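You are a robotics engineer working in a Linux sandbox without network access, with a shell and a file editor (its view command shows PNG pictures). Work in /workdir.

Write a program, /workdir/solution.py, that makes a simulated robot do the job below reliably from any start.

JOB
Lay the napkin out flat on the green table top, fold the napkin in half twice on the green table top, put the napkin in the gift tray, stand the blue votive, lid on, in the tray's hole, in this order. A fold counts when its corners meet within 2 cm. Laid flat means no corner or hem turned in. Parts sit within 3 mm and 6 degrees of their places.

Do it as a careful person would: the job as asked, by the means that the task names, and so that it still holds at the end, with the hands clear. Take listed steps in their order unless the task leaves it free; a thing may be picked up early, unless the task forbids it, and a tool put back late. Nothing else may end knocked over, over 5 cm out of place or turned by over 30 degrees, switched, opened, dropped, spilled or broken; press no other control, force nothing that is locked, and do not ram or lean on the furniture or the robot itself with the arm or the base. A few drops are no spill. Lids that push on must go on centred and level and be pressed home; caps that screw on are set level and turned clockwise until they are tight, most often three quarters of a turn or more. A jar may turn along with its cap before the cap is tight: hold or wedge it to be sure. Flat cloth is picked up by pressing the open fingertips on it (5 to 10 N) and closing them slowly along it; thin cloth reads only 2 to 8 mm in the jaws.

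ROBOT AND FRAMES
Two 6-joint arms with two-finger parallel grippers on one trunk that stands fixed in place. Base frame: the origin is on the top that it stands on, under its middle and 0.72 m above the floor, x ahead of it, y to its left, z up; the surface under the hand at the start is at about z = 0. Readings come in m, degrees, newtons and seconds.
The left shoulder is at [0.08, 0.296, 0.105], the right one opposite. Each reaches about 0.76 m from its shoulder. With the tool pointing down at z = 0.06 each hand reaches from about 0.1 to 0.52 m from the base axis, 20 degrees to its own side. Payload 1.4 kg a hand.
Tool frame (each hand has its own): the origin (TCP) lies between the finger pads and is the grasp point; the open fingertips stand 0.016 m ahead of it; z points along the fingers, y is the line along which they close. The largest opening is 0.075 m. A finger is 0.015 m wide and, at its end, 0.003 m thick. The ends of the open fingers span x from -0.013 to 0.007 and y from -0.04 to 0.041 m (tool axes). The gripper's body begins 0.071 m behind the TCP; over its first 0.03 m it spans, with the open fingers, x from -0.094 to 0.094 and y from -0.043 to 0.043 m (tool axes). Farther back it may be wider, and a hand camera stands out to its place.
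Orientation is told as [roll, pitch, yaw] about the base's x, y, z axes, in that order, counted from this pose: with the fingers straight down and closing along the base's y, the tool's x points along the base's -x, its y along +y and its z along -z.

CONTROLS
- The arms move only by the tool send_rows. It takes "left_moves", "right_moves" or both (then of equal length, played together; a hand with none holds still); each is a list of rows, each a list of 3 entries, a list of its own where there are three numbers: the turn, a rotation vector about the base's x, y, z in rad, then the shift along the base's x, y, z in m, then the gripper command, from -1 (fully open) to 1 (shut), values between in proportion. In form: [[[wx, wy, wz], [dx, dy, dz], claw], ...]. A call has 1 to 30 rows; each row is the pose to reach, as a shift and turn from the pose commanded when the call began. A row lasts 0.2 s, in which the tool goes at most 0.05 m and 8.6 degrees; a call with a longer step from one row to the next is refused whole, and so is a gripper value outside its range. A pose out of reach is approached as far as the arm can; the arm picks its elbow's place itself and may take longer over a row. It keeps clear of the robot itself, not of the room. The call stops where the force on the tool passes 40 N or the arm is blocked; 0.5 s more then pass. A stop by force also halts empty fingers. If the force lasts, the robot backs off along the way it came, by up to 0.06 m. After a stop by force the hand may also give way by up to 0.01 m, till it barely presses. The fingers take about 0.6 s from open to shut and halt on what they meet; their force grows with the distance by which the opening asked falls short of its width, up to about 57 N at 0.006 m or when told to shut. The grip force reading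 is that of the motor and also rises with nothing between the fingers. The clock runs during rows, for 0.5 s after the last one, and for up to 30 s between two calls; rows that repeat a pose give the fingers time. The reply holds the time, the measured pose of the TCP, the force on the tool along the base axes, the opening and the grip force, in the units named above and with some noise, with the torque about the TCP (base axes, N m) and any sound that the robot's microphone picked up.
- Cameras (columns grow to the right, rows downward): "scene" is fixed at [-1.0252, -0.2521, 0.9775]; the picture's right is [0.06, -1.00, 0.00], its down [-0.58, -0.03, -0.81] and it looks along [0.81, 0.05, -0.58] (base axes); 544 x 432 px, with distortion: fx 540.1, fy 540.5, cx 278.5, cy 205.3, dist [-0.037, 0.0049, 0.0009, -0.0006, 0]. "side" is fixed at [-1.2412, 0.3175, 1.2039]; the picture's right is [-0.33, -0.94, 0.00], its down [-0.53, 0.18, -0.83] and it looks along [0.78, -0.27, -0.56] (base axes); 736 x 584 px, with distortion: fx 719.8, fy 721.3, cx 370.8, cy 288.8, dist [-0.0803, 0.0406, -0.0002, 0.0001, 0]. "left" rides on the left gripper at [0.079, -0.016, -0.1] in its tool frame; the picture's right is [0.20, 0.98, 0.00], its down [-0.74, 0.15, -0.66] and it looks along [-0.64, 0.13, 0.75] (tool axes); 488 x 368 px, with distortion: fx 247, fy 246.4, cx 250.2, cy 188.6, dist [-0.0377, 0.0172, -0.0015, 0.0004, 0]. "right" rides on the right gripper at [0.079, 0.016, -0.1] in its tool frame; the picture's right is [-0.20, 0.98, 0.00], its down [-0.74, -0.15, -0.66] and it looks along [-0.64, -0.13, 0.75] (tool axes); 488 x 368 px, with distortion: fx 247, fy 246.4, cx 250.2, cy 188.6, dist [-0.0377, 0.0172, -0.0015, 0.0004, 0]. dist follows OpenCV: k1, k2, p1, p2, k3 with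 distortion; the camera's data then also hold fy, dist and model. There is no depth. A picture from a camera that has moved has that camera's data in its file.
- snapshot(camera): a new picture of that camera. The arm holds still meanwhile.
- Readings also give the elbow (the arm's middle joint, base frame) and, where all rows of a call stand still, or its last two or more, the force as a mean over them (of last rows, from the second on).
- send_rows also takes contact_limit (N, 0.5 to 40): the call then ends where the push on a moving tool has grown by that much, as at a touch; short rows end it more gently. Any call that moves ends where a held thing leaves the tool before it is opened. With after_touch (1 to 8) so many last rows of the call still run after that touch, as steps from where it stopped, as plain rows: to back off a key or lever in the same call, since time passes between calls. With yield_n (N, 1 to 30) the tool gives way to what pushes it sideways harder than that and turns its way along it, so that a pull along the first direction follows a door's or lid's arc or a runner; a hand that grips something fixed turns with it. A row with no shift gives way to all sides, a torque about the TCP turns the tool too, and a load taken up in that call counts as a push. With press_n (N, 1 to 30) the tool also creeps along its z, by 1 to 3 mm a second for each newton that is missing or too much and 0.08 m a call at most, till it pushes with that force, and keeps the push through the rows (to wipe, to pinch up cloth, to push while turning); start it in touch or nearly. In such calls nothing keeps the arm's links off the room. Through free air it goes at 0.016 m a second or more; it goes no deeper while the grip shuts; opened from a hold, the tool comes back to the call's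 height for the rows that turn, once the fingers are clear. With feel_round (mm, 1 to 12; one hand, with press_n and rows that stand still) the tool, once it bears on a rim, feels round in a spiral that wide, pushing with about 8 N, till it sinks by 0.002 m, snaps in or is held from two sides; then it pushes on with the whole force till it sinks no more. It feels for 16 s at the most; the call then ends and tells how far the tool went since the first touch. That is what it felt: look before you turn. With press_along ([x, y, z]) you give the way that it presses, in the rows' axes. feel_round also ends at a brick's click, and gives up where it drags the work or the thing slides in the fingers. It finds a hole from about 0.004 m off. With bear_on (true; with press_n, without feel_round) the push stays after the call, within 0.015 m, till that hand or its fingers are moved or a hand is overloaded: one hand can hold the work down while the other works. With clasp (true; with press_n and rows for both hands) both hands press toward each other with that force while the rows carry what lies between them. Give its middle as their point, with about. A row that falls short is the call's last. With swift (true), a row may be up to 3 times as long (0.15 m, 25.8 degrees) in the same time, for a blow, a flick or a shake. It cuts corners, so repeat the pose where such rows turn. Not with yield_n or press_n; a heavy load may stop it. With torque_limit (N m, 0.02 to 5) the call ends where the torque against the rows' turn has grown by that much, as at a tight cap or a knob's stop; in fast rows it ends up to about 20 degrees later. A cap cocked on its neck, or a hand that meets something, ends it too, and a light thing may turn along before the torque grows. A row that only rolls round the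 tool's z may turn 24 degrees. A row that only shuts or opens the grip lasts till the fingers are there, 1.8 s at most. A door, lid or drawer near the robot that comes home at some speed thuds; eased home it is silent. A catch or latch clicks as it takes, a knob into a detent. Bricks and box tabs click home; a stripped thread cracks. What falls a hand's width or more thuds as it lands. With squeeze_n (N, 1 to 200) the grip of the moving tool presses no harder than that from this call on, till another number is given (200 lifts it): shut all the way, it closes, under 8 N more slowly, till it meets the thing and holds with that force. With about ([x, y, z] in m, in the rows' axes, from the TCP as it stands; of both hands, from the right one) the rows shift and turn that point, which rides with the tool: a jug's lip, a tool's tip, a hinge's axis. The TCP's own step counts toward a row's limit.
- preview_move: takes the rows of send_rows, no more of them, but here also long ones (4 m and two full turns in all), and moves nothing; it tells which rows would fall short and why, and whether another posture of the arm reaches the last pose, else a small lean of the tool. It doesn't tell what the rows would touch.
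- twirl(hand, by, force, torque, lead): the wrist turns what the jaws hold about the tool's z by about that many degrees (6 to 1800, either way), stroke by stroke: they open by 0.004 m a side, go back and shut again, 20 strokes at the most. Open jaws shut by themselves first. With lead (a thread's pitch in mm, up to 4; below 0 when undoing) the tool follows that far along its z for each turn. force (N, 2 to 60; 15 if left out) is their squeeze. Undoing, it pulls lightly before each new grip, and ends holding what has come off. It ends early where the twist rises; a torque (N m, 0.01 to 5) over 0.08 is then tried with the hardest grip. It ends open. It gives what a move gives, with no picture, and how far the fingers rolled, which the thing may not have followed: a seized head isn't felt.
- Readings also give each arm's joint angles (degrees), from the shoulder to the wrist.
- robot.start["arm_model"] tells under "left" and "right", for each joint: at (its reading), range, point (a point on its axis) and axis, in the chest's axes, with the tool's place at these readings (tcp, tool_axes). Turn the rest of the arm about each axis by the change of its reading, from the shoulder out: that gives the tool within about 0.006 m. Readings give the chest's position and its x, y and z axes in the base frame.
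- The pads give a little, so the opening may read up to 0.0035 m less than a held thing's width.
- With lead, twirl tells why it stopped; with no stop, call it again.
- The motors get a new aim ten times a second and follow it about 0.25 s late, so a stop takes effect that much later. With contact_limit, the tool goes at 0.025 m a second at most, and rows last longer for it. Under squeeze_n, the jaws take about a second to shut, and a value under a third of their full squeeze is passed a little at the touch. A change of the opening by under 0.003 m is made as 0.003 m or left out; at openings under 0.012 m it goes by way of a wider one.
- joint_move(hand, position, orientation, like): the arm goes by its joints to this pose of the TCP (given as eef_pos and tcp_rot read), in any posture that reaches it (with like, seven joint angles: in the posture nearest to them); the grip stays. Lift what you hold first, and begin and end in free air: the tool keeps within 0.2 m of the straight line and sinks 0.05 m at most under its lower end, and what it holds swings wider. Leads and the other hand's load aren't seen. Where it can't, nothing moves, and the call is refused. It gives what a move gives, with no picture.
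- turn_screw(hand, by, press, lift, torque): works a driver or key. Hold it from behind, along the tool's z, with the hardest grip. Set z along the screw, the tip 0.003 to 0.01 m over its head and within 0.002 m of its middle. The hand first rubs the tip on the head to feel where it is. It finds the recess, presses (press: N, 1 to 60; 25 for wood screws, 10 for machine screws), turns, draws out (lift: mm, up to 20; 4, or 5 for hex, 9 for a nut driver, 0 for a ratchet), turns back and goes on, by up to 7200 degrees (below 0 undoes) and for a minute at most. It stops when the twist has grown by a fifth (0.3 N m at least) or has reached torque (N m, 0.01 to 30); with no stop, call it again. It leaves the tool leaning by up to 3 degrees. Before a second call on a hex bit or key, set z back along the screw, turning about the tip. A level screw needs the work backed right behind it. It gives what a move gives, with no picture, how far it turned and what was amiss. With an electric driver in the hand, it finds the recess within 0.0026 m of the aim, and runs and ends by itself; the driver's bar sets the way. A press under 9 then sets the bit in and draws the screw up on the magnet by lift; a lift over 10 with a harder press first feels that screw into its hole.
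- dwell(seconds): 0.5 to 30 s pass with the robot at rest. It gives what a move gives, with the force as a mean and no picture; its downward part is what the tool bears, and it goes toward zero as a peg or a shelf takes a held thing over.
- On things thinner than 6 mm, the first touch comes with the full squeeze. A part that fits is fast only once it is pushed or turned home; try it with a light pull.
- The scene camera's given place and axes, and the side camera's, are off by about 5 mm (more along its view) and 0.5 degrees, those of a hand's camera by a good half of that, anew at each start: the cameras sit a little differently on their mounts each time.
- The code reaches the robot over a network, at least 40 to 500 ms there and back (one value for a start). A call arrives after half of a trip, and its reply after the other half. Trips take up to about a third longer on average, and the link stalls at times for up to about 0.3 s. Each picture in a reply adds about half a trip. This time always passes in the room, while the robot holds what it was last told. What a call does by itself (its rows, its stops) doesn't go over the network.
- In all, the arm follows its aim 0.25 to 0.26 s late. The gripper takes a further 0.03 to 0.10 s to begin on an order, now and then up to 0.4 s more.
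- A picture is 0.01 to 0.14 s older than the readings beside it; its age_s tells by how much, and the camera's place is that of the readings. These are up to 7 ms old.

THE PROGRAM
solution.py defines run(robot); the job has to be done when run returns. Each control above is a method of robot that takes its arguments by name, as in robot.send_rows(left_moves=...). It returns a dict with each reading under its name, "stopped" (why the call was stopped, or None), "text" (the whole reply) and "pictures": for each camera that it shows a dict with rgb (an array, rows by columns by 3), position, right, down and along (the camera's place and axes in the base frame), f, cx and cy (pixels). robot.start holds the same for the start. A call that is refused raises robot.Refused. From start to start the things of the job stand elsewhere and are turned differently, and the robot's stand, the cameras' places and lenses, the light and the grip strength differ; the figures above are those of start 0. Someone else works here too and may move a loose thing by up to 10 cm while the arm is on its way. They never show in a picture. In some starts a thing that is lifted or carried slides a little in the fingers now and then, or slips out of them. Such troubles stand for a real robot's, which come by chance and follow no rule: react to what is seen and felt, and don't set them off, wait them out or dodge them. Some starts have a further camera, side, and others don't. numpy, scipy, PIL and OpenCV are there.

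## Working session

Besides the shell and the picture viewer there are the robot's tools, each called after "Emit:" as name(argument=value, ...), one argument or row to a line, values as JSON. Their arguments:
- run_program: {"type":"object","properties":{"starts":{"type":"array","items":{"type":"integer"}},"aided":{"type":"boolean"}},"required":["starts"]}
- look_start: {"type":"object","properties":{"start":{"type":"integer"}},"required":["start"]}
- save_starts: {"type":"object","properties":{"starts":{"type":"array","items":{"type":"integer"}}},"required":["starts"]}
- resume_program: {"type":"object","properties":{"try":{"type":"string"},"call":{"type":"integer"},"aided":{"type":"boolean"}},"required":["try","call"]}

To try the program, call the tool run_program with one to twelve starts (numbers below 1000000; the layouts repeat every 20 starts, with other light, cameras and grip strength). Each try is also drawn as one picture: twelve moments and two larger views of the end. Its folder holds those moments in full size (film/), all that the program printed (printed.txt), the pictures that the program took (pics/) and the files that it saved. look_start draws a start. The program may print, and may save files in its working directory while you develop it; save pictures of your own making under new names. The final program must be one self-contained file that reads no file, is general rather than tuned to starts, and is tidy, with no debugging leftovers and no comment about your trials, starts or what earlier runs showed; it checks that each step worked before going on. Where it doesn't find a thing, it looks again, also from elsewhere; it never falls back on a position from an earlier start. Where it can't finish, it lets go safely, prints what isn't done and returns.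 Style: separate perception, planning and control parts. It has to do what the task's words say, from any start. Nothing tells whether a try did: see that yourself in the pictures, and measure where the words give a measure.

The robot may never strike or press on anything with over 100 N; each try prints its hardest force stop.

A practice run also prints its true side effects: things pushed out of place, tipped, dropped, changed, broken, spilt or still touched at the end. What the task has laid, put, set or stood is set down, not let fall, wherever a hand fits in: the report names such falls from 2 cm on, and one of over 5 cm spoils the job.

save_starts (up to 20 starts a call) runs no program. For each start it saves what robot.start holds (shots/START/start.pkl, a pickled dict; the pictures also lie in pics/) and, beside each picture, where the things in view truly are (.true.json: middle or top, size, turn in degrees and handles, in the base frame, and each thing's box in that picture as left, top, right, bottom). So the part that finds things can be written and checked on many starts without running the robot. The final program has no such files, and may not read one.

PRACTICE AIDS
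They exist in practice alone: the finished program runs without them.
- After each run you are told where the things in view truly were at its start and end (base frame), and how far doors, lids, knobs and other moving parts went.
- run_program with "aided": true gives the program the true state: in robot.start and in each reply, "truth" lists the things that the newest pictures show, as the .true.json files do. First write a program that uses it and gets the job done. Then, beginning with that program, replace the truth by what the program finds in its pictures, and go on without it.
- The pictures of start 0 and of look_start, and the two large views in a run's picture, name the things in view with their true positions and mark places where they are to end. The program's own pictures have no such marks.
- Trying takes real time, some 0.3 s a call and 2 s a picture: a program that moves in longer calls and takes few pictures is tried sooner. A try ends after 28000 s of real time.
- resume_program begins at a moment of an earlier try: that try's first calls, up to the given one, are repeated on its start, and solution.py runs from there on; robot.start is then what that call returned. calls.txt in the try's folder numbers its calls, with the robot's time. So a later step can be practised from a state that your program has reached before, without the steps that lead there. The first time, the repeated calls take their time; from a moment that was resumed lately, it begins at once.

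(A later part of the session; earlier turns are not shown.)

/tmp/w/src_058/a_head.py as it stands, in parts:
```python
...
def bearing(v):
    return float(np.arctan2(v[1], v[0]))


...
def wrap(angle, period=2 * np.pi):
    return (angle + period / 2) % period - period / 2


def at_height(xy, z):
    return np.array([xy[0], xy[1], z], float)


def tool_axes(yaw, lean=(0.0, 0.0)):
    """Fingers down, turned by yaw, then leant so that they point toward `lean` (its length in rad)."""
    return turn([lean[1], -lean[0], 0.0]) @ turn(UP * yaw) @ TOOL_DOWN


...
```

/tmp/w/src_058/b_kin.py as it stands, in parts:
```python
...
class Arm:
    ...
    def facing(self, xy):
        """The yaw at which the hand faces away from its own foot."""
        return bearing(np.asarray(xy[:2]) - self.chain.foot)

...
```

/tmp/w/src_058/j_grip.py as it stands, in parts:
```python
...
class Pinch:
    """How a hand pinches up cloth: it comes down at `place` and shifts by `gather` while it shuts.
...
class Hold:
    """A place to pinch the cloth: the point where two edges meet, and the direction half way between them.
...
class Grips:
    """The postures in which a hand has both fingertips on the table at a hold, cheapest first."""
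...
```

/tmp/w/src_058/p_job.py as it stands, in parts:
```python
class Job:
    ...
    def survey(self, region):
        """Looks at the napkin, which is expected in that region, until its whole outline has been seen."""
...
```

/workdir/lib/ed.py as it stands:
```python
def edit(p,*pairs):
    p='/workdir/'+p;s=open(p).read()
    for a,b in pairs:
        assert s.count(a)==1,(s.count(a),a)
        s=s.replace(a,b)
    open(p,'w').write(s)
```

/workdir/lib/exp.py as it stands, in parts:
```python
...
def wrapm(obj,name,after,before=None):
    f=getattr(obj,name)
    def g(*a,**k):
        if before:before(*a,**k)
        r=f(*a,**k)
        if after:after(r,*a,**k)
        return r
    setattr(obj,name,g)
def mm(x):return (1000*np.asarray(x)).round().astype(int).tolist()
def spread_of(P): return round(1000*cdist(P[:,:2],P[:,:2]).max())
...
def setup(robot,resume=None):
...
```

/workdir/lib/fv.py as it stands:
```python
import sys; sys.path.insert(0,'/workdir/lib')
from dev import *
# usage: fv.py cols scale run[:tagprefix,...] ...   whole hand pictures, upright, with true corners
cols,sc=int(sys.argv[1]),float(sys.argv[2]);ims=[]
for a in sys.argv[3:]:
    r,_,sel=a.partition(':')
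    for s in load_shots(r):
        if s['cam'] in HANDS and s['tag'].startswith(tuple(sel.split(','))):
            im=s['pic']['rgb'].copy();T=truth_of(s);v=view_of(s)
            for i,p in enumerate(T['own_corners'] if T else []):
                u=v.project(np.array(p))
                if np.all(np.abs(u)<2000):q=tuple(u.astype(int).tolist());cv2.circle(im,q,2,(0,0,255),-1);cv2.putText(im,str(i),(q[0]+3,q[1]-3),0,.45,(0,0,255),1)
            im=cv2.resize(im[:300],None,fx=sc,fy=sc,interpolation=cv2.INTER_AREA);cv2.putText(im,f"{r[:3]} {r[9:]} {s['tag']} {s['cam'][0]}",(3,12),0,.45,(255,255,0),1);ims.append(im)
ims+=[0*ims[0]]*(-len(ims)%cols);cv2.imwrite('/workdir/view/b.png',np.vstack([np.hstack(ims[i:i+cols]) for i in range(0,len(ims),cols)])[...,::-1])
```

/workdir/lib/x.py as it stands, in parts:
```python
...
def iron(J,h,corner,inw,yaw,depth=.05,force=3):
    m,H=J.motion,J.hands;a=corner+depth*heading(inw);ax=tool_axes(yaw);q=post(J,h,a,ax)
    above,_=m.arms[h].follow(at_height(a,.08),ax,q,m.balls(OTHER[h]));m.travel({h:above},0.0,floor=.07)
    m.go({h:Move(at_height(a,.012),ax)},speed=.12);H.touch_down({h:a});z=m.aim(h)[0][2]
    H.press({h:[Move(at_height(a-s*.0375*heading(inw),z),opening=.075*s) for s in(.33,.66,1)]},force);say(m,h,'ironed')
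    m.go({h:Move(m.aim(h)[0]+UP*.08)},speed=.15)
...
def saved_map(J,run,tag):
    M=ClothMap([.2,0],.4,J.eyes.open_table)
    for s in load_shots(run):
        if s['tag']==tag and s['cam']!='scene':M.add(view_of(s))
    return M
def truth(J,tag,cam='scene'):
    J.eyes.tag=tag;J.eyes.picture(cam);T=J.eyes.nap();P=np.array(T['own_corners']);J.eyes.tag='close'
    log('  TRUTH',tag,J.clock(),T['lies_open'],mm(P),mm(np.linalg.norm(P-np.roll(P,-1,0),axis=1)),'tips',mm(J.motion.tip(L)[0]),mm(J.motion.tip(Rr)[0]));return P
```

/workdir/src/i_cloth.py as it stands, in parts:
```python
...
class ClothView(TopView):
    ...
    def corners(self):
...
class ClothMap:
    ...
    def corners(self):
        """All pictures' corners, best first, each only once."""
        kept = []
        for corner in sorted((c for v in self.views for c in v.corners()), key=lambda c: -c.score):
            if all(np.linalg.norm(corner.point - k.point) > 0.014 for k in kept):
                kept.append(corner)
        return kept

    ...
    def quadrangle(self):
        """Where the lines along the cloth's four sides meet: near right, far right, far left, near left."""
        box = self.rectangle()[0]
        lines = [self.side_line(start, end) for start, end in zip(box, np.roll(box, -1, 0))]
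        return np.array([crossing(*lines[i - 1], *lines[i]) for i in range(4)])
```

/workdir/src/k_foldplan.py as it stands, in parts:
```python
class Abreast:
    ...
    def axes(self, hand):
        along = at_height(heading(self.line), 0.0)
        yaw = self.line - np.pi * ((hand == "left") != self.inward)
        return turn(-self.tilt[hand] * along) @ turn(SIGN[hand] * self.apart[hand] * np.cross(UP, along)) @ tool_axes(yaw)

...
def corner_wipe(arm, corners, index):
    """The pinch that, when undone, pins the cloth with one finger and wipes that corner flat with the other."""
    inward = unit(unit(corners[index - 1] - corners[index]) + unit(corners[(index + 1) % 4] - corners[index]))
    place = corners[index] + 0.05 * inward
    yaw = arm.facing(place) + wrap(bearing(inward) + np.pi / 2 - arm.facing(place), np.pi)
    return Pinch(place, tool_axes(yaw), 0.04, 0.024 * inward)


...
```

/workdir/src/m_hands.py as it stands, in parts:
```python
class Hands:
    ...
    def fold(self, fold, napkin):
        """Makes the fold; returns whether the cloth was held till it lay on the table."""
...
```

```bash
cd /workdir; python - <<'E'
import sys;sys.path.insert(0,'lib')
from ed import edit
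edit('src/k_foldplan.py',('''    place = corners[index] + 0.05 * inward
    yaw = arm.facing(place) + wrap(bearing(inward) + np.pi / 2 - arm.facing(place), np.pi)
    return Pinch(place, tool_axes(yaw), 0.04, 0.024 * inward)
''','''    grips = Grips(arm, Hold(corners[index], bearing(inward), bearing(inward), care=30))
    return Pinch(corners[index] + 0.05 * inward, grips.axes[0], 0.04, 0.024 * inward) if len(grips.q) else None
'''))
E
python /tmp/w/plan2.py; cat /tmp/w/plan.py | head -20; sed -n 115,125p lib/x.py; cat src/h_eyes.py src/e_viewplan.py
```

```text
FOLD t0 #0
   pinch l t9 #3 [224, 142] lean -7 yaw -90 tip [224, 144, 7] 0.0015 OK
   pinch r t9 #3 [224, -142] lean -7 yaw 90 tip [224, -144, 7] 0.0015 OK
   dev [array([ 0.,  0., -0.]), array([-0.,  0.,  0.])] room 0.074
   at l [313, 146, 172] dev 0 r [313, -146, 172] dev 0 room 0.141
   at l [143, 146, 12] dev 0 r [143, -146, 12] dev 0 room 0.036
 fold done True t18 #7
   pat t32 #13 [array([ 1.6, -1.4, -0.4]), array([-1.6, -1.4,  0.4])] room 0.103
FOLD t32 #13
   pinch r t43 #17 [267, 3] lean -4 yaw -0 tip [270, 3, 6] 0.0015 OK
   dev [array([ 0.,  0., -0.])] room 0.108
   pinch l t53 #21 [148, 3] lean 0 yaw 180 tip [148, 3, 6] 0.0015 OK
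   dev [array([-0.4,  1. ,  0.7])] room 0.012
   at l [139, 64, 170] dev 0 r [259, 55, 170] dev 0 room 0.018
   at l [127, -106, 14] dev 0 r [247, -114, 14] dev 0 room 0.019
 fold done True t61 #25
FOLD t64 #28
   pinch l t73 #31 [215, 142] lean -7 yaw -87 tip [215, 144, 7] 0.0015 OK
   pinch r t73 #31 [232, -142] lean -7 yaw 93 tip [232, -144, 7] 0.0015 OK
   dev [array([ 0.,  0., -0.]), array([-0.,  0.,  0.])] room 0.075
   at l [313, 146, 172] dev 0 r [313, -146, 172] dev 0 room 0.141
   at l [143, 146, 12] dev 0 r [143, -146, 12] dev 0 room 0.036
 fold done True t82 #35
   pat t96 #41 [array([ 0.6, -0.6, -0.1]), array([-2.5, -2.3,  0.6])] room 0.111
FOLD t96 #41
   pinch r t107 #45 [275, 5] lean -4 yaw 2 tip [277, 5, 6] 0.0015 OK
   dev [array([ 0.2, -2.3, -0.1])] room 0.105
   pinch l t117 #49 [156, 1] lean 0 yaw -178 tip [156, 1, 6] 0.0015 OK
   dev [array([-2.3,  5.4,  3.9])] room 0.012
   at l [139, 64, 170] dev 0 r [259, 55, 170] dev 0 room 0.018
   at l [127, -106, 14] dev 0 r [247, -114, 14] dev 0 room 0.019
 fold done True t126 #53
FOLD t128 #56
   pinch l t137 #59 [232, 142] lean -7 yaw -93 tip [232, 144, 7] 0.0015 OK
   pinch r t137 #59 [215, -142] lean -7 yaw 87 tip [215, -144, 7] 0.0015 OK
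   dev [array([ 0.,  0., -0.]), array([-0.,  0.,  0.])] room 0.075
   at l [313, 146, 172] dev 0 r [313, -146, 172] dev 0 room 0.141
   at l [143, 146, 12] dev 0 r [143, -146, 12] dev 0 room 0.036
 fold done True t146 #63
   pat t161 #69 [array([0., 0., 0.]), array([-0.7, -0.6,  0.2])] room 0.103
FOLD t161 #69
   pinch r t171 #73 [259, 1] lean -4 yaw -2 tip [262, 1, 6] 0.0015 OK
   dev [array([ 0.,  0., -0.])] room 0.106
   pinch l t181 #77 [140, 5] lean 0 yaw 178 tip [140, 5, 6] 0.0015 OK
   dev [array([ 0., -0., -0.])] room 0.014
   at l [139, 64, 170] dev 0 r [259, 55, 170] dev 0 room 0.018
   at l [127, -106, 14] dev 0 r [247, -114, 14] dev 0 room 0.019
 fold done True t189 #81

"""plans on saved surveys, played on the kinematic fake"""
import sys;sys.path.insert(0,'/workdir/lib')
import os;os.chdir('/tmp/w')
from x import *
from fake import *
from cview import FE
def fresh(n=0):
    F=Fake(n);J=setup(F);verbose(J.motion);J.eyes.calibration.fit=lambda:None;J.eyes.calibration.KEPT=999;J.eyes.room.table_back=.448
    for a in J.motion.arms.values():a.offset*=0;a.base*=0
    J.hands.look_again=lambda *a:True;J.diagnose=False
    return J
def maps(run):
    S=load_shots(run);tags=[]
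    for s in S:
        if s['tag'] not in tags and s['tag'][:1]=='s' and s['tag'][1:].isdigit():tags.append(s['tag'])
    for t in tags:
        M=ClothMap([.2,0],.4,FE.open_table)
        for s in S:
            if s['tag']==t and s['cam']!='scene':M.add(view_of(s))
        yield t,M
        o=m.reading(h,'opening')+.003+.003*k
        m.go({h:[Move(m.aim(h)[0]+UP*.001,opening=o),Move(opening=0)]},least_rows=2);say(m,h,'tightened')
    return m.reading(h,'opening')<.004
def saved_map(J,run,tag):
    M=ClothMap([.2,0],.4,J.eyes.open_table)
    for s in load_shots(run):
        if s['tag']==tag and s['cam']!='scene':M.add(view_of(s))
    return M
def truth(J,tag,cam='scene'):
    J.eyes.tag=tag;J.eyes.picture(cam);T=J.eyes.nap();P=np.array(T['own_corners']);J.eyes.tag='close'
    log('  TRUTH',tag,J.clock(),T['lies_open'],mm(P),mm(np.linalg.norm(P-np.roll(P,-1,0),axis=1)),'tips',mm(J.motion.tip(L)[0]),mm(J.motion.tip(Rr)[0]));return P
class Eyes:
    """Takes pictures and hands them on with true camera poses, colours and the robot masked out."""

    def __init__(self, motion, start):
        self.motion = motion
        self.tints = {}
        self.scene = self._prepare("scene", start["pictures"]["scene"])
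        extent = table_extent(self.scene, self.scene.colours)
        self.room = Room(extent[1] - 0.02, [arm.chain.foot for arm in motion.arms.values()])
        self.cameras = {}
        for hand, arm in motion.arms.items():
            arm.room = self.room
            self.cameras[hand] = HandCamera(View(start["pictures"][hand]), *arm.chain.pose(motion.read_joints(hand)))
        self.calibration = Calibration(motion.arms, self.cameras, extent)
        for hand in HANDS:
            self._prepare(hand, start["pictures"][hand])

    def _prepare(self, camera, picture):
        view, motion = View(picture), self.motion
        if camera in HANDS:
            opening = float(motion.reading(camera, "opening"))
            view.free = self.cameras[camera].free_pixels(opening)
        view.colours = Colours(view, self.tints.get(camera, self.tints.get("scene")))
        self.tints[camera] = view.colours.tint
        if camera in HANDS:
            q = self.calibration.joints_of(camera, motion.read_joints(camera), view)
            self.calibration.add_picture(camera, q, opening, view, view.colours)
            if len(self.calibration.sightings) > 2:
                self.room.table_back = self.calibration.extent[1]
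        for hand, arm in motion.arms.items():
            seen = arm.chain.ball_link < (3 if hand == camera else 6)
            view.cover_balls(arm.chain.state(motion.joints(hand), arm.base)[4][seen], arm.chain.ball_radius[seen])
        return view

    def picture(self, camera):
        return self._prepare(camera, self.motion.robot.snapshot(camera=camera)["pictures"][camera])

    def look(self, targets, **wishes):
        """Takes each hand to where it sees its targets well, and returns their views."""
        motion = self.motion
        postures = {h: motion.aimed_joints(h) for h in HANDS}
        for hand, points in targets.items():
            neighbour = motion.arms[OTHER[hand]].balls(postures[OTHER[hand]])
            postures[hand] = best_lookout(motion.arms[hand], self.cameras[hand], points, motion.joints(hand), neighbour, **wishes)
        motion.travel({h: postures[h] for h in targets}, FULL_OPENING)
        return [self.picture(h) for h in targets]

    def open_table(self, points, eye):
        """Which points lie on the table, and are not hidden from `eye` by the mast or the arms' feet."""
        x, y = points[..., 0], points[..., 1]
        x0, x1, y0, y1 = self.calibration.extent
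        free = (x > x0 + 0.005) & (x < x1 - 0.005) & (y > y0 + 0.005) & (y < y1 - 0.005)
        for arm in self.motion.arms.values():
            free &= (np.abs(x - arm.chain.foot[0]) > 0.039) | (np.abs(y - arm.chain.foot[1]) > 0.104)
        for z in (0.0, 0.02, 0.04):
            shadow = eye[:2] * z / (z - eye[2])
            free &= np.hypot(x - shadow[0], y - shadow[1]) > (Room.MAST_FOOT_RADIUS + 0.003) * eye[2] / (eye[2] - z)
        return free
def disc_points(centre, radius, z=0.0):
    ring = [np.asarray(centre[:2]) + r * heading(a) for r, n in ((radius, 12), (radius / 2, 6))
            for a in np.linspace(0, 2 * np.pi, n, endpoint=False)]
    return np.array([at_height(p, z) for p in ring + [centre]])


def best_lookout(arm, camera, targets, q_now, neighbour, lowest=0.10, sharp=900.0):
    """Joint angles from which the hand's camera sees most of `targets`, large and from above.
    `neighbour` holds the other arm's balls, which may also block the sight;
    `sharp` is the resolution in pixels a metre beyond which nothing is gained."""
    chain, view = arm.chain, camera.model
    free = camera.free_pixels(FULL_OPENING, margin=9).astype(np.uint8)
    free[[0, -1]], free[:, [0, -1]] = 0, 0
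    room = cv2.distanceTransform(free, cv2.DIST_L2, 3) - cv2.distanceTransform(1 - free, cv2.DIST_L2, 3)
    mount_place, mount_axes = camera.mount()

    def worth(q):
        position, axes = chain.pose(q)
        position = position + arm.base
        place = position + axes @ mount_place
        sight = targets - place[:, None]
        pixels = view.pixels(sight @ axes @ mount_axes.T)
        index = np.clip(np.rint(pixels).astype(int), 0, view.size - 1)
        inside = room[index[..., 1], index[..., 0]] - np.abs(pixels - index).sum(-1)
        distance = np.linalg.norm(sight, axis=2)
        steep = np.clip(-sight[..., 2] / distance, 0, 1)
        quality = np.minimum(view.lens[0, 0] * steep / distance / sharp, 1.0) ** 0.6 * steep
        reach = np.einsum("nbk,ntk->nbt", neighbour - place[:, None], sight / distance[..., None])
        aside = np.sum((neighbour - place[:, None]) ** 2, -1)[..., None] - reach ** 2
        blocked = np.any((aside < chain.ball_radius[:, None] ** 2) & (reach > 0) & (reach < distance[:, None]), axis=1)
        value = np.mean(quality * ~blocked * np.clip(inside / 14, 0, 1) + 0.001 * np.minimum(inside, 0).clip(-200), 1)
        low = np.minimum((position + axes @ TIP)[:, 2] - 0.04 * np.abs(axes[:, 2, 1]), place[:, 2] - 0.03)
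        tight = np.maximum.reduce([0.015 - arm.clearance(q, neighbour), lowest - low,
                                   0.1 * (axes[:, 2, 2] + 0.45), np.zeros(len(q))])
        return value - 20 * tight - 0.02 * np.abs(q - q_now).max(1)

    random = np.random.default_rng(0)
    low, high = arm.limits()
    low, high = low + 0.03, high - 0.03
    middle = arm.guess(targets.mean(0)) + np.radians([0, -10, -15, 0, 0, 0])
    pool = np.clip(middle + random.normal(size=(2500, 6)) * np.radians([30, 25, 25, 20, 25, 70]), low, high)
    for spread in (14, 9, 6, 4, 2.5, 1.5):
        best = pool[np.argsort(-worth(pool))[:16]]
        scatter = random.normal(size=(480, 6)) * np.radians(spread) * [0.7, 0.7, 0.7, 1, 1, 2]
        pool = np.vstack([best, np.clip(np.repeat(best, 30, 0) + scatter, low, high)])
    return pool[np.argmax(worth(pool))]
```

```bash
cd /workdir; cat > solution.py <<'E'
import sys; sys.path.insert(0,'/workdir/lib')
from x import *
def run(robot):
    J=setup(robot,'068_start114');m,H,e=J.motion,J.hands,J.eyes;J.diagnose=False
    C=lambda:np.array(J.K['kin']['own_corners'])
    n=saved_map(J,'068_start114','s0');q=n.quadrangle()
    H.iron({Rr:corner_wipe(m.arms[Rr],q,1),L:corner_wipe(m.arms[L],q,2)})
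    n=J.survey(np.array([at_height(q.mean(0)+[a*.09,b*.17],0) for a in(-1,0,1) for b in np.linspace(-1,1,5)]));log(mm(n.quadrangle()))
    wrapm(H,'through',lambda r,st,**k:k.get('rest')==2 and truth(J,'f2hang',Rr))
    ok,n=J.fold(second_fold,n);log('SPREAD',ok,spread_of(C()),mm(n.quadrangle()))
E
```

```text
(no output)
```

Emit:
resume_program(
  try="068_start114",
  call=73,
  aided=true,
)

```text
start 114: the program ran to its end; ended at 224 s after 27 calls; force stops 0; side effects: none; picture: runs/079_start114/film.png
truly, at the start (base frame, m): napkin middle [0.154, -0.04, 0.018], its own corners [[0.105, 0.036, 0.001], [0.201, 0.016, 0.006], [0.183, -0.106, 0.037], [0.167, 0.019, 0.046]], 22% lying open; green table top top [0.198, -0.32, 0.0], turned 90.0 degrees; gift tray top [0.21, -0.707, 0.005], turned 90.0 degrees; votive candle middle [0.025, -0.567, 0.027], turned -104.0 degrees; votive lid middle [0.026, -0.754, 0.015], turned -2.0 degrees; gift tray middle [0.21, -0.67, 0.014], turned -90.0 degrees; door lever middle [0.472, 0.561, 0.301], turned to -0.0 degrees (shut 0.0, open 40.0)
truly, at the end (base frame, m): napkin middle [0.195, -0.067, 0.005], its own corners [[0.276, 0.006, 0.01], [0.264, 0.008, 0.002], [0.269, 0.007, 0.001], [0.258, -0.042, 0.001]], 25% lying open; green table top top [0.198, -0.32, 0.0], turned 90.0 degrees; gift tray top [0.21, -0.707, 0.005], turned 90.0 degrees; votive candle middle [0.025, -0.567, 0.027], turned -104.0 degrees; votive lid middle [0.026, -0.754, 0.015], turned -2.0 degrees
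truly, parts that move: door lever turns from 0 (shut) to 40 (open) degrees: -0 at the start, -0 to -0 on the way, -0 at the end
```

```bash
cd /workdir; cat runs/079*/log.txt; python lib/tp.py 3 1.3 079_start114:s0 079_start114:s1
```

```text
SURVEY s0 t181 #8 views 3 area 0.51 [148, 318, 151, 315] 0.5 0.95W1:0 0.91O0:- 0.64O1:- 0.12W0:2
    true [[317, 158, 8], [312, 151, 1], [314, -162, 4], [318, -152, 7]] [11, 313, 11, 310] 320
[[164, -158], [312, -158], [315, 160], [163, 157]]
FOLD t181 #8
   pinch r t195 #13 [288, 3] lean -4 yaw 0 tip [289, 7, 4] 0.0025 OK
   pinch l t207 #17 [180, 3] lean 0 yaw -180 tip [187, -6, 6] 0.002 OK
  TRUTH f2hang t210 #19 0.08 [[287, 96, 44], [279, 81, 38], [280, 49, 24], [273, 37, 34]] [18, 35, 17, 61] tips [147, 63, 161] [250, 56, 166]
 fold done True t216 #22
SURVEY s1 t224 #27 views 3 area 0.26 [154, 155, 155, 158] 0.25 0.94W0:- 0.88O1:- 0.31W1:0
    true [[276, 6, 10], [264, 8, 2], [269, 7, 1], [258, -42, 1]] [15, 5, 50, 52] 51
SPREAD True 51 [[118, -145], [272, -145], [268, 11], [113, 13]]
079_start114:s0 [[164, -158], [312, -158], [315, 160], [163, 157]] [240.  -3.   3.]
079_start114:s1 [[118, -145], [272, -145], [268, 11], [113, 13]] [195. -67.   5.]
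```

View /workdir/view/b.png

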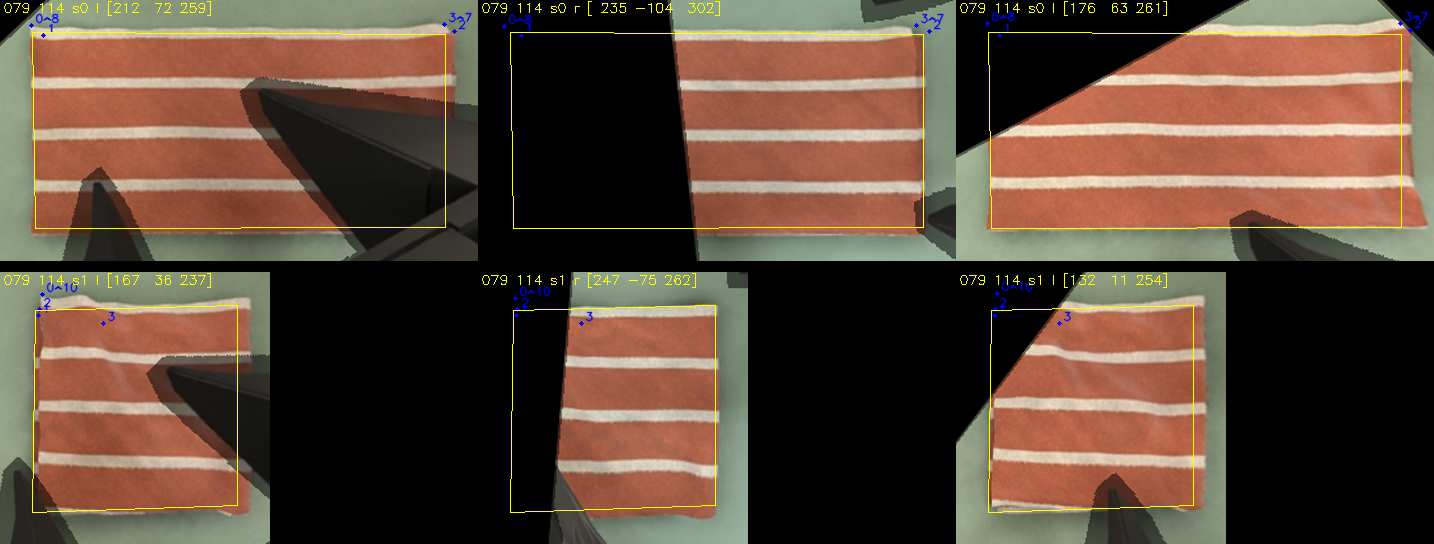

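```bash
cd /workdir; for r in 037 039 046 052 053 064 065 066 067 068 069 070 071 072 073 074 075 076 077 078; do echo "== $r"; grep -hE "TRUTH|true |SPREAD|FOLD2" runs/${r}_start*/log.txt | cut -c1-190 | tail -6; done; python lib/fv.py 2 1.4 079_start114:f2hang
```

```text
== 037
TRUTH A 327.0 0.47 [[316, -166, 3], [248, 137, 1], [241, 146, 1], [327, -155, 4]]
TRUTH B 339.9 0.43 [[328, -142, 4], [274, 119, 1], [270, 129, 1], [335, -126, 4]]
TRUTH top2 348.1 0.09 [[366, 65, 37], [321, 75, 31], [313, 69, 21], [369, 65, 57]]
TRUTH end2 351.8 0.23 [[297, 90, 3], [293, 78, 2], [287, 86, 1], [279, 91, 11]]
TRUTH fold2 366.6 0.25 [[286, 94, 3], [283, 82, 2], [275, 90, 1], [269, 94, 10]] [18. 12. 11. 12.]
== 039
== 046
== 052
== 053
== 064
    true [[290, 152, 16], [289, 149, 1], [289, -153, 6], [289, -151, 16]] [15, 302, 10, 303] 305
  TRUTH f2a t176 #10 0.48 [[298, 137, 19], [292, 145, 3], [293, -146, 6], [297, -136, 13]] [19, 291, 13, 273] tips [236, 268, 153] [265, 3, 2]
  TRUTH f2b t188 #15 0.46 [[290, 138, 16], [281, 146, 2], [289, -149, 6], [293, -138, 12]] [18, 295, 13, 276] tips [158, -2, 5] [268, 2, 9]
  TRUTH f2hang t191 #18 0.15 [[282, 91, 31], [182, 121, 4], [193, -3, 7], [263, 41, 19]] [108, 125, 84, 55] tips [145, 63, 165] [253, 56, 166]
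  TRUTH f2up t198 #23 0.3 [[272, 16, 10], [139, 75, 4], [180, -46, 2], [245, 24, 1]] [146, 128, 96, 30] tips [127, -143, 67] [241, -150, 68]
SPREAD 145 [[63, -1, 6], [-70, 58, 0], [-29, -63, -2], [36, 7, -3]]
== 065
  TRUTH f2a t181 #5 0.45 [[303, 132, 16], [299, 134, 2], [302, -132, 7], [302, -125, 16]] [15, 266, 11, 257] tips [237, 266, 153] [266, 2, 10]
  TRUTH f2b t204 #9 0.43 [[288, 136, 17], [283, 140, 2], [287, -135, 6], [286, -128, 15]] [16, 275, 11, 264] tips [157, 1, 5] [267, 2, 10]
  TRUTH f2hang t207 #12 0.08 [[262, 86, 27], [256, 70, 14], [265, 42, 20], [263, 29, 30]] [21, 30, 17, 57] tips [141, 66, 165] [255, 54, 165]
  TRUTH f2up t214 #17 0.26 [[267, 21, 24], [256, 35, 4], [264, 21, 1], [254, -23, 1]] [27, 16, 45, 51] tips [126, -141, 67] [241, -152, 69]
SPREAD 58 [[7, 7, 16], [-4, 22, -4], [4, 7, -7], [-6, -37, -7]]
== 066
  TRUTH f2a t176 #3 0.45 [[302, 130, 18], [300, 131, 3], [299, -135, 6], [299, -128, 17]] [15, 266, 13, 258] tips [237, 266, 153] [265, 0, 3]
  TRUTH f2b t186 #8 0.45 [[296, 136, 15], [293, 136, 1], [295, -136, 6], [296, -128, 15]] [14, 272, 12, 264] tips [156, 0, 5] [268, 1, 10]
  TRUTH f2hang t190 #11 0.08 [[280, 94, 31], [276, 74, 23], [279, 43, 28], [272, 36, 37]] [22, 32, 13, 59] tips [142, 65, 165] [255, 54, 166]
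  TRUTH f2up t196 #16 0.26 [[272, 22, 16], [268, 24, 4], [274, 17, 1], [251, -41, 1]] [13, 10, 62, 68] tips [127, -143, 68] [242, -151, 70]
SPREAD 67 [[6, 16, 10], [2, 19, -2], [8, 12, -5], [-15, -46, -5]]
== 067
  TRUTH f2a t176 #3 0.43 [[308, 116, 20], [306, 116, 3], [307, -123, 7], [305, -117, 17]] [17, 239, 12, 233] tips [237, 266, 153] [265, -1, 3]
  TRUTH f2b t192 #8 0.4 [[293, 125, 16], [290, 125, 1], [298, -123, 6], [296, -117, 16]] [15, 248, 12, 242] tips [156, 2, 5] [267, 1, 10]
  TRUTH f2hang t196 #11 0.08 [[271, 92, 41], [262, 78, 32], [281, 59, 38], [279, 49, 43]] [19, 28, 11, 44] tips [142, 66, 166] [256, 53, 165]
  TRUTH f2up t202 #16 0.25 [[253, 9, 11], [246, 8, 1], [262, -1, 1], [253, -45, 1]] [12, 18, 45, 55] tips [126, -142, 69] [242, -151, 70]
SPREAD 54 [[-1, 16, 7], [-8, 15, -3], [9, 6, -3], [-1, -38, -3]]
== 068
    true [[291, 152, 16], [288, 149, 1], [289, -151, 7], [289, -151, 14]] [16, 300, 7, 303] 303
    true [[255, 18, 14], [243, 24, 2], [265, 10, 1], [263, -44, 1]] [18, 26, 54, 64] 71
FOLD2 True 71 [[109, -135], [277, -138], [263, 26], [100, 10]] t212 #33
== 069
  TRUTH land t193 #2 0.08 [[281, 186, 18], [275, 168, 10], [279, 141, 14], [279, 131, 26]] [21, 28, 16, 56] tips [149, 166, 158] [261, 154, 157]
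  TRUTH land t195 #4 0.13 [[285, 86, 13], [278, 82, 5], [278, 77, 1], [268, 31, 1]] [11, 6, 47, 59] tips [139, 26, 122] [253, 15, 121]
  TRUTH land t198 #6 0.24 [[285, 19, 21], [279, 24, 8], [280, 20, 2], [259, -24, 1]] [15, 7, 49, 54] tips [130, -104, 16] [245, -114, 14]
  TRUTH up t201 #9 0.26 [[285, 19, 21], [279, 24, 9], [280, 21, 2], [259, -24, 1]] [14, 8, 50, 54] tips [126, -142, 74] [242, -151, 72]
SPREAD 52 [[9, 9, 13], [3, 14, 1], [4, 11, -6], [-17, -34, -7]]
== 070
  TRUTH land t193 #2 0.08 [[271, -9, 37], [267, -25, 28], [274, -53, 30], [270, -66, 40]] [19, 29, 17, 57] tips [134, -44, 170] [248, -54, 170]
  TRUTH land t195 #4 0.12 [[285, 118, 10], [279, 113, 1], [282, 97, 1], [265, 56, 1]] [12, 16, 44, 66] tips [143, 79, 107] [255, 69, 105]
  TRUTH land t198 #6 0.24 [[283, 23, 18], [278, 24, 7], [282, 16, 1], [268, -29, 1]] [12, 11, 47, 57] tips [130, -104, 16] [245, -114, 13]
  TRUTH up t201 #9 0.26 [[283, 23, 19], [278, 25, 7], [282, 16, 1], [268, -28, 1]] [13, 12, 46, 56] tips [126, -143, 75] [242, -151, 72]
SPREAD 54 [[5, 14, 12], [0, 16, 0], [4, 7, -6], [-10, -37, -6]]
== 071
  TRUTH p0 t168 #3 0.49 [[291, 152, 16], [288, 149, 1], [289, -151, 7], [289, -151, 14]] [16, 300, 7, 303] tips [284, 130, 70] [282, -129, 69]
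  TRUTH p1 t174 #7 0.49 [[292, 158, 3], [288, 149, 0], [289, -153, 1], [291, -150, 1]] [10, 302, 4, 308] tips [285, 131, 4] [281, -127, 4]
  TRUTH p2 t177 #10 0.49 [[292, 156, 11], [288, 149, 1], [289, -155, 3], [290, -152, 6]] [13, 304, 4, 308] tips [284, 130, 52] [282, -129, 53]
  TRUTH p3 t186 #15 0.5 [[291, 157, 2], [284, 149, 1], [282, -158, 4], [285, -154, 3]] [11, 307, 5, 311] tips [276, 146, 3] [271, -145, 2]
  TRUTH p4 t189 #18 0.5 [[290, 156, 6], [284, 149, 1], [283, -159, 4], [284, -153, 3]] [10, 308, 6, 309] tips [279, 144, 50] [275, -141, 50]
== 072
  TRUTH p0 t169 #3 0.49 [[291, 156, 6], [287, 149, 1], [289, -154, 4], [286, -148, 7]] [9, 303, 7, 304] tips [267, 131, 30] [272, -136, 29]
  TRUTH f2a t182 #10 0.45 [[304, 133, 8], [297, 131, 1], [300, -135, 5], [297, -127, 4]] [10, 266, 9, 260] tips [237, 268, 153] [265, -2, 3]
  TRUTH f2a t197 #15 0.44 [[293, 137, 8], [287, 135, 1], [293, -137, 5], [290, -128, 4]] [9, 272, 10, 265] tips [156, 3, 5] [267, -1, 9]
  TRUTH f2hang t201 #17 0.08 [[268, 94, 26], [256, 79, 18], [274, 60, 24], [269, 56, 34]] [21, 27, 12, 39] tips [143, 64, 166] [253, 55, 165]
    true [[250, 22, 4], [239, 23, 1], [257, 11, 1], [246, -28, 1]] [11, 22, 41, 50] 51
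FOLD2 True 51 [[109, -152], [272, -136], [255, 26], [92, 1]] t217 #25
== 073
  TRUTH l t204 #5 0.08 [[268, 60, 1], [256, 55, 1], [272, 31, 1], [269, 22, 9]] [13, 29, 12, 39] tips [141, 42, 141] [251, 34, 140]
  TRUTH l t205 #7 0.1 [[268, 57, 1], [256, 53, 1], [272, 35, 1], [264, 9, 1]] [13, 24, 27, 48] tips [140, 31, 127] [251, 24, 125]
  TRUTH l t207 #9 0.12 [[268, 57, 2], [256, 53, 1], [272, 35, 1], [259, 4, 1]] [13, 24, 34, 54] tips [139, 15, 111] [249, 6, 110]
  TRUTH l t208 #11 0.13 [[268, 56, 3], [255, 53, 1], [272, 36, 1], [259, 4, 1]] [13, 24, 35, 53] tips [138, -5, 95] [248, -15, 95]
  TRUTH l t210 #13 0.19 [[269, 53, 3], [256, 51, 1], [272, 36, 1], [259, 3, 1]] [13, 22, 35, 51] tips [135, -46, 61] [247, -54, 61]
  TRUTH l t211 #15 0.23 [[269, 46, 3], [257, 44, 1], [272, 31, 1], [258, -5, 1]] [12, 20, 39, 52] tips [132, -83, 28] [244, -91, 29]
== 074
  TRUTH land t200 #2 0.07 [[264, 39, 34], [252, 26, 28], [274, 11, 36], [269, -1, 46]] [19, 28, 16, 42] tips [137, 14, 172] [248, 5, 175]
  TRUTH land t202 #4 0.07 [[267, 85, 33], [255, 71, 27], [277, 58, 36], [273, 52, 46]] [19, 27, 12, 36] tips [140, 63, 172] [251, 54, 175]
  TRUTH up t208 #8 0.26 [[251, 17, 5], [240, 16, 1], [263, 8, 1], [250, -28, 1]] [12, 24, 38, 45] tips [121, -141, 68] [242, -151, 73]
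SPREAD 45 [[0, 14, 3], [-11, 13, -1], [12, 5, -1], [-1, -31, -1]]
== 075
  TRUTH land t200 #2 0.08 [[269, 86, 34], [256, 70, 27], [276, 52, 36], [272, 46, 46]] [22, 28, 12, 42] tips [141, 65, 171] [252, 54, 175]
  TRUTH land t206 #4 0.08 [[268, 87, 34], [256, 72, 27], [278, 55, 36], [273, 42, 47]] [20, 29, 18, 47] tips [141, 64, 172] [251, 55, 175]
  TRUTH up t212 #8 0.26 [[251, 18, 4], [240, 19, 1], [263, 8, 1], [251, -28, 1]] [11, 25, 38, 46] tips [122, -142, 69] [242, -151, 73]
SPREAD 48 [[0, 14, 2], [-11, 15, -1], [12, 4, -1], [0, -32, -1]]
== 076
  TRUTH land t200 #2 0.12 [[271, 133, 3], [262, 129, 1], [273, 104, 1], [255, 67, 1]] [10, 27, 41, 68] tips [141, 94, 109] [251, 84, 110]
  TRUTH up t206 #6 0.26 [[249, 19, 4], [241, 20, 1], [255, 5, 1], [244, -30, 1]] [9, 21, 37, 49] tips [122, -142, 69] [242, -151, 73]
SPREAD 50 [[2, 16, 2], [-6, 16, -1], [8, 2, -1], [-3, -34, -1]]
== 077
  TRUTH land t201 #2 0.1 [[271, 140, 77], [274, 121, 71], [284, 118, 78], [283, 111, 87]] [20, 13, 11, 33] tips [151, 103, 168] [251, 91, 209]
  TRUTH land t203 #4 0.1 [[277, 105, 42], [274, 85, 34], [285, 78, 40], [282, 73, 51]] [22, 14, 12, 34] tips [145, 56, 129] [246, 51, 174]
  TRUTH land t205 #6 0.12 [[280, 52, 6], [272, 23, 1], [286, 9, 6], [282, 4, 14]] [30, 20, 10, 49] tips [143, 19, 94] [243, 9, 138]
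  TRUTH land t207 #8 0.18 [[246, 76, 13], [266, 29, 1], [277, 18, 1], [277, -30, 6]] [52, 16, 48, 111] tips [135, -29, 57] [244, -40, 79]
  TRUTH up t212 #12 0.26 [[248, 22, 10], [243, 22, 1], [254, 15, 4], [265, -45, 9]] [10, 13, 61, 69] tips [122, -142, 70] [243, -151, 74]
SPREAD 71 [[-5, 18, 4], [-10, 18, -5], [2, 12, -2], [13, -48, 3]]
== 078
  TRUTH f2a t202 #6 0.45 [[306, 130, 6], [298, 126, 1], [299, -133, 3], [299, -125, 5]] [10, 259, 8, 255] tips [236, 269, 153] [264, -3, 3]
  TRUTH f2a t213 #11 0.43 [[295, 137, 6], [289, 133, 1], [297, -130, 3], [298, -121, 5]] [9, 263, 9, 258] tips [156, 4, 5] [267, -2, 10]
  TRUTH f2hang t217 #13 0.08 [[270, 91, 26], [261, 79, 20], [288, 64, 38], [285, 48, 46]] [16, 36, 18, 50] tips [142, 66, 165] [254, 53, 165]
  TRUTH up t223 #17 0.27 [[270, 26, 10], [262, 31, 3], [288, 11, 2], [286, -6, 5]] [12, 33, 17, 36] tips [126, -142, 68] [242, -151, 68]
SPREAD 44
```

View /workdir/view/b.png

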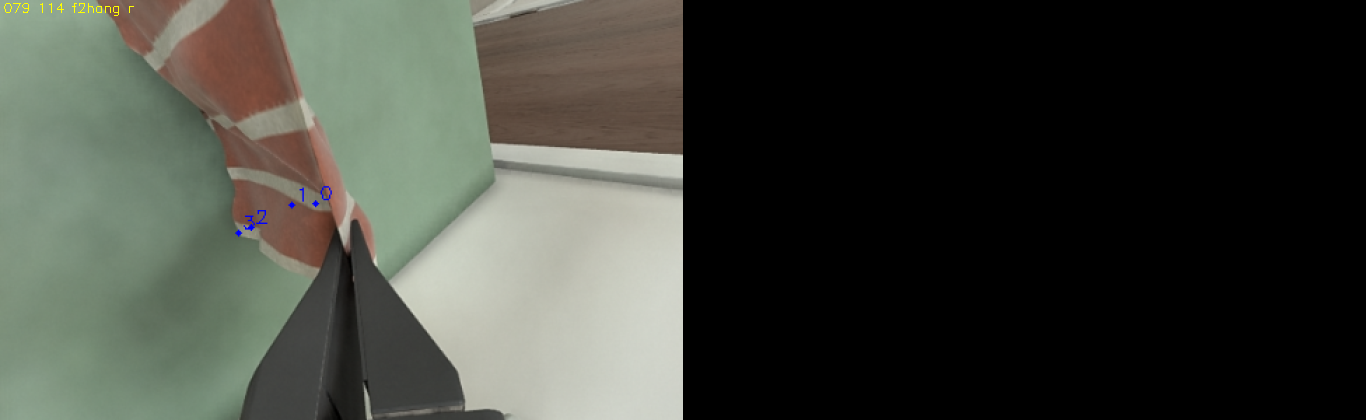

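```bash
cd /workdir; cat runs/070_start114/solution.py runs/076_start114/solution.py; tail -30 runs/076_start114/calls.txt | cut -c1-220 | tail -9; ls runs/079_start114 runs/079_start114/film; tail -30 runs/079_start114/calls.txt | cut -c1-120
```

```text
import sys; sys.path.insert(0,'/workdir/lib')
from x import *
def run(robot):
    J=setup(robot,'058_start114');m,H,e=J.motion,J.hands,J.eyes;J.diagnose=False
    exec(open('/workdir/lib/f2c.py').read(),globals())
    land(J,WAYS[variant('f2d')])
import sys; sys.path.insert(0,'/workdir/lib')
from x import *
def run(robot):
    J=setup(robot,'068_start114');m,H,e=J.motion,J.hands,J.eyes;J.diagnose=False
    exec(open('/workdir/lib/f2c.py').read(),globals())
    land(J,WAYS[variant('f2e')])
86 189.1 s send_rows
87 197.4 s send_rows
88 197.6 s snapshot
89 199.8 s send_rows
90 200.1 s snapshot
91 202.7 s send_rows
92 204.2 s send_rows
93 205.9 s send_rows
94 206.1 s snapshot
runs/079_start114:
calib.pkl
calls.txt
film
film.png
log.txt
pics
printed.txt
shots.pkl
solution.py

runs/079_start114/film:
00_160s.png
01_169s.png
02_169s.png
03_178s.png
04_178s.png
05_189s.png
06_189s.png
07_200s.png
08_200s.png
09_213s.png
10_213s.png
11_224s.png
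71 157.2 s snapshot
72 159.7 s send_rows
73 159.9 s snapshot
74 166.9 s send_rows
75 168.6 s send_rows
76 172.4 s send_rows
77 178.2 s send_rows
78 178.4 s snapshot
79 178.8 s snapshot
80 181.3 s send_rows
81 181.5 s snapshot
82 185.0 s send_rows
83 188.8 s send_rows
84 188.9 s snapshot
85 191.1 s send_rows
86 195.4 s send_rows
87 197.6 s send_rows
88 200.5 s send_rows
89 203.0 s send_rows
90 207.1 s send_rows
91 209.9 s send_rows
92 210.1 s snapshot
93 212.9 s send_rows
94 214.5 s send_rows
95 216.2 s send_rows
96 220.5 s send_rows
97 220.7 s snapshot
98 221.3 s snapshot
99 223.7 s send_rows
100 223.9 s snapshot
```

```bash
cd /workdir; cat lib/f2c.py; cat lib/variant*.txt 2>/dev/null; sed -n 86,90p lib/x.py; python - <<'E'
import cv2
a=cv2.imread('/workdir/runs/079_start114/film/09_213s.png');print(a.shape)
E
ls runs/079_start114/pics | tail
```

```text
def land(J,way,gap=.116,truthful=True,trail=R(86),end=(.187,-.11)):
    """way: list of calls, each (list of (run,z,tiltL,tiltR,speed,dz right), rest)"""
    m,H,e=J.motion,J.hands,J.eyes
    for stages,rest in way:
        st=[{h:Abreast(np.array(end)+run*heading(trail)+[.013*(z<.1 and run>.1 and a==-3),0],trail+np.pi/2,z+dz*(h==Rr),0,(a,b),True).move(h,np.sqrt(gap**2-dz**2)) for h in HANDS} for run,z,a,b,v,dz in stages]
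        r=H.through(st,speed=[s[4] for s in stages],rest=rest)
        if truthful and rest:truth(J,'land',Rr)
    back=at_height(-heading(trail),0)
    m.go({h:Move(m.aim(h)[0]+.012*back,opening=.025) for h in HANDS},least_rows=4)
    m.go({h:[Move(m.aim(h)[0]+.025*back+UP*z) for z in (.003,.06)] for h in HANDS},speed=.1)
    if truthful:
        C=truth(J,'up',Rr);log('SPREAD',spread_of(C),mm(C-C.mean(0)))
WAYS=[
 [([(.13,.09,-3,37,.13,0),(.21,.17,-8,32,.15,.045)],1),([(.165,.13,-5,35,.15,.045)],1),([(.125,.095,-5,35,.15,.045)],1),([(.075,.06,-3,38,.15,.02)],1),([(.022,.027,0,40,.15,0),(0,.014,0,42,.15,0)],0)],
]
def variant(name):
    n=0
    while True:
        try: os.makedirs(f'/workdir/data/var/{name}/{n}');log('VARIANT',n);return n
        except FileExistsError: n+=1
(400, 640, 3)
111_right.json
111_right.png
120_right.json
120_right.png
126_left.json
126_left.png
127_right.json
127_right.png
129_left.json
129_left.png
```

```bash
mkdir -p /tmp/w && cd /tmp/w && cat > chain.py <<'E'
import numpy as np
N=15;h=.00975;g=9.81
def hand(rows,tau,dt,T):
    """rows (B,n,2) -> filtered path"""
    t=np.arange(0,T,dt);n=rows.shape[1];k=np.clip((t-.05)/.2,0,n-1-1e-9);i=k.astype(int);f=(k-i)[None,:,None]
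    p=rows[:,i]*(1-f)+rows[:,i+1]*f
    for _ in range(2):
        q=p.copy();a=(dt/tau)[:,None]
        for j in range(1,len(t)):q[:,j]=q[:,j-1]+a*(p[:,j]-q[:,j-1])
        p=q
    return p
def sim(rows,tau,c,visc,flare,mu=.6,dt=4e-4,keep=False):
    B=len(rows);T=rows.shape[1]*.2+.3;P=hand(rows,tau,dt,T)
    rest=np.zeros((B,N-1));rest[:,-3:]=-flare[:,None]*np.array([.4,.4,.2])   # toward -y
    x=P[:,:1]+np.c_[np.zeros(N+1),-h*np.arange(N+1)][None];v=np.zeros_like(x)
    k=(g*c**3/h**2)[:,None];kd=k*visc[:,None];prev=None;touch=np.full(B,np.nan);tt=np.full(B,np.nan);fr=[]
    idx=[-1]*int(1.0/dt)+list(range(P.shape[1]))
    for s,j in enumerate(idx):
        e=np.diff(x,axis=1);a=np.unwrap(np.arctan2(e[...,0],-e[...,1]),axis=1);b=np.diff(a,axis=1)
        if prev is None:prev=b
        M=k*(b-rest)+kd*(b-prev)/dt;prev=b
        tq=np.zeros((B,N));tq[:,1:]-=M;tq[:,:-1]+=M
        n=np.stack([np.cos(a),np.sin(a)],-1)*tq[...,None]/h
        F=np.zeros_like(x);F[:,1:]+=n;F[:,:-1]-=n;F[...,1]-=g;F-=v*(8 if j<0 else .6)
        y=x+(v+F*dt)*dt;y[:,0]=P[:,max(j,0)];pen=np.zeros((B,N+1))
        for _ in range(6):
            for o in(0,1):
                A,Bb=y[:,o:-1:2],y[:,o+1::2];d=Bb-A;l=np.linalg.norm(d,axis=-1,keepdims=True);d=d*(1-h/l)/2;A+=d;Bb-=d
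            y[:,0]=P[:,max(j,0)];u=np.maximum(-y[...,1],0);y[...,1]+=u;sl=y[...,0]-x[...,0];y[...,0]-=np.clip(sl,-mu*u,mu*u);pen+=u
        v=(y-x)/dt;x=y
        new=np.isnan(touch)&(pen.max(1)>0);touch[new]=np.degrees(a[new,-2:].mean(1));tt[new]=j*dt
        if keep and j>=0 and j%int(.04/dt)==0:fr.append(x.copy())
    return x,touch,tt,fr
if __name__=='__main__':
    import itertools,cv2
    W={'slow':[(0,.17),(-.02,.15),(-.04,.125),(-.065,.1),(-.09,.08),(-.115,.06),(-.14,.04),(-.16,.02)],
     'fast':[(0,.17),(-.14,.15),(-.24,.04),(-.26,.02)],
     'flickA':[(0,.17),(.14,.17),(.06,.07),(-.04,.02)],
     'flickB':[(0,.17),(.14,.17),(.14,.15),(.04,.05),(-.02,.02)],
     'flickC':[(0,.17),(.14,.17),(.02,.12),(-.08,.03)],
     'flickD':[(0,.17),(.14,.17),(.14,.09),(.04,.04),(-.02,.02)],
     'flickE':[(0,.17),(.14,.17),(.10,.10),(.05,.04),(-.02,.02)],
     'pumpA':[(.07,.17),(-.05,.17),(.02,.17),(.14,.17),(.06,.07),(-.04,.02)],
     'pumpB':[(.1,.17),(-.04,.17),(.10,.17),(.10,.15),(.0,.06),(-.06,.02)],
    }
    Q=list(itertools.product((.07,.1),(.014,.02),(.002,.006)));n=9
    rows=np.array([w+w[-1:]*(n-len(w)) for w in W.values() for q in Q],float);q=np.array(Q*len(W))
    x,touch,tt,fr=sim(rows,q[:,0],q[:,1],q[:,2]*.2,np.full(len(q),np.radians(70)),keep=True)
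    img=np.full((3*260,3*560,3),255,np.uint8)
    for i,name in enumerate(W):
        s=slice(i*len(Q),(i+1)*len(Q));print(name,touch[s].round(),tt[s].round(2),'reach',((x[s,-1,0]-x[s,0,0])*1000).round())
        for j,f in enumerate(fr[:36]):
            p=f[i*len(Q)+5]*[1100,-1100]+[300+560*(i%3),240+260*(i//3)];cv2.polylines(img,[p.astype(np.int32)],False,(255-7*j,0,7*j),1)
    cv2.imwrite('/workdir/view/b.png',img)
E
time python chain.py
```

```text
slow [-13. -13. -27. -27. -15. -15. -28. -28.] [0.42 0.42 0.44 0.44 0.47 0.47 0.49 0.49] reach [141. 141. 139. 139. 141. 141. 139. 139.]
fast [24. 24.  7.  7. 14. 14. -1. -1.] [0.41 0.41 0.4  0.4  0.42 0.42 0.42 0.42] reach [114. 115. 125. 126. 125. 125. 135. 135.]
flickA [-52. -51. -53. -54. -36. -36. -39. -39.] [0.44 0.44 0.44 0.44 0.46 0.46 0.46 0.46] reach [140. 140. 140. 140. 140. 140. 140. 140.]
flickB [26. 27. 28. 29. 36. 36. 25. 25.] [0.71 0.71 0.71 0.71 0.72 0.72 0.72 0.72] reach [133. 133. 136. 136. 136. 136. 140. 140.]
flickC [57. 57. 46. 45. 32. 32. 22. 22.] [0.67 0.67 0.67 0.67 0.67 0.67 0.67 0.67] reach [107. 107.  96.  98.  99. 100. 107. 107.]
flickD [-44. -44. -46. -46. -28. -28. -32. -32.] [0.45 0.45 0.45 0.45 0.47 0.47 0.47 0.47] reach [139. 139. 140. 140. 140. 140. 140. 140.]
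flickE [-28. -28. -28. -27. -10. -10. -12. -12.] [0.45 0.45 0.45 0.45 0.48 0.48 0.48 0.48] reach [140. 140. 140. 140. 140. 140. 140. 140.]
pumpA [74. 74. 64. 64. 47. 48. 35. 35.] [1.05 1.05 1.05 1.05 1.05 1.05 1.04 1.04] reach [140. 140. 139. 139. 133. 134. 132. 133.]
pumpB [ 19.  20. 113. 112.  81.  81.  64.  64.] [1.   1.   1.01 1.01 1.03 1.03 1.02 1.02] reach [132. 132. 140. 140. 135. 136. 139. 139.]
real	0m7.163s
user	0m7.051s
sys	0m0.070s
```

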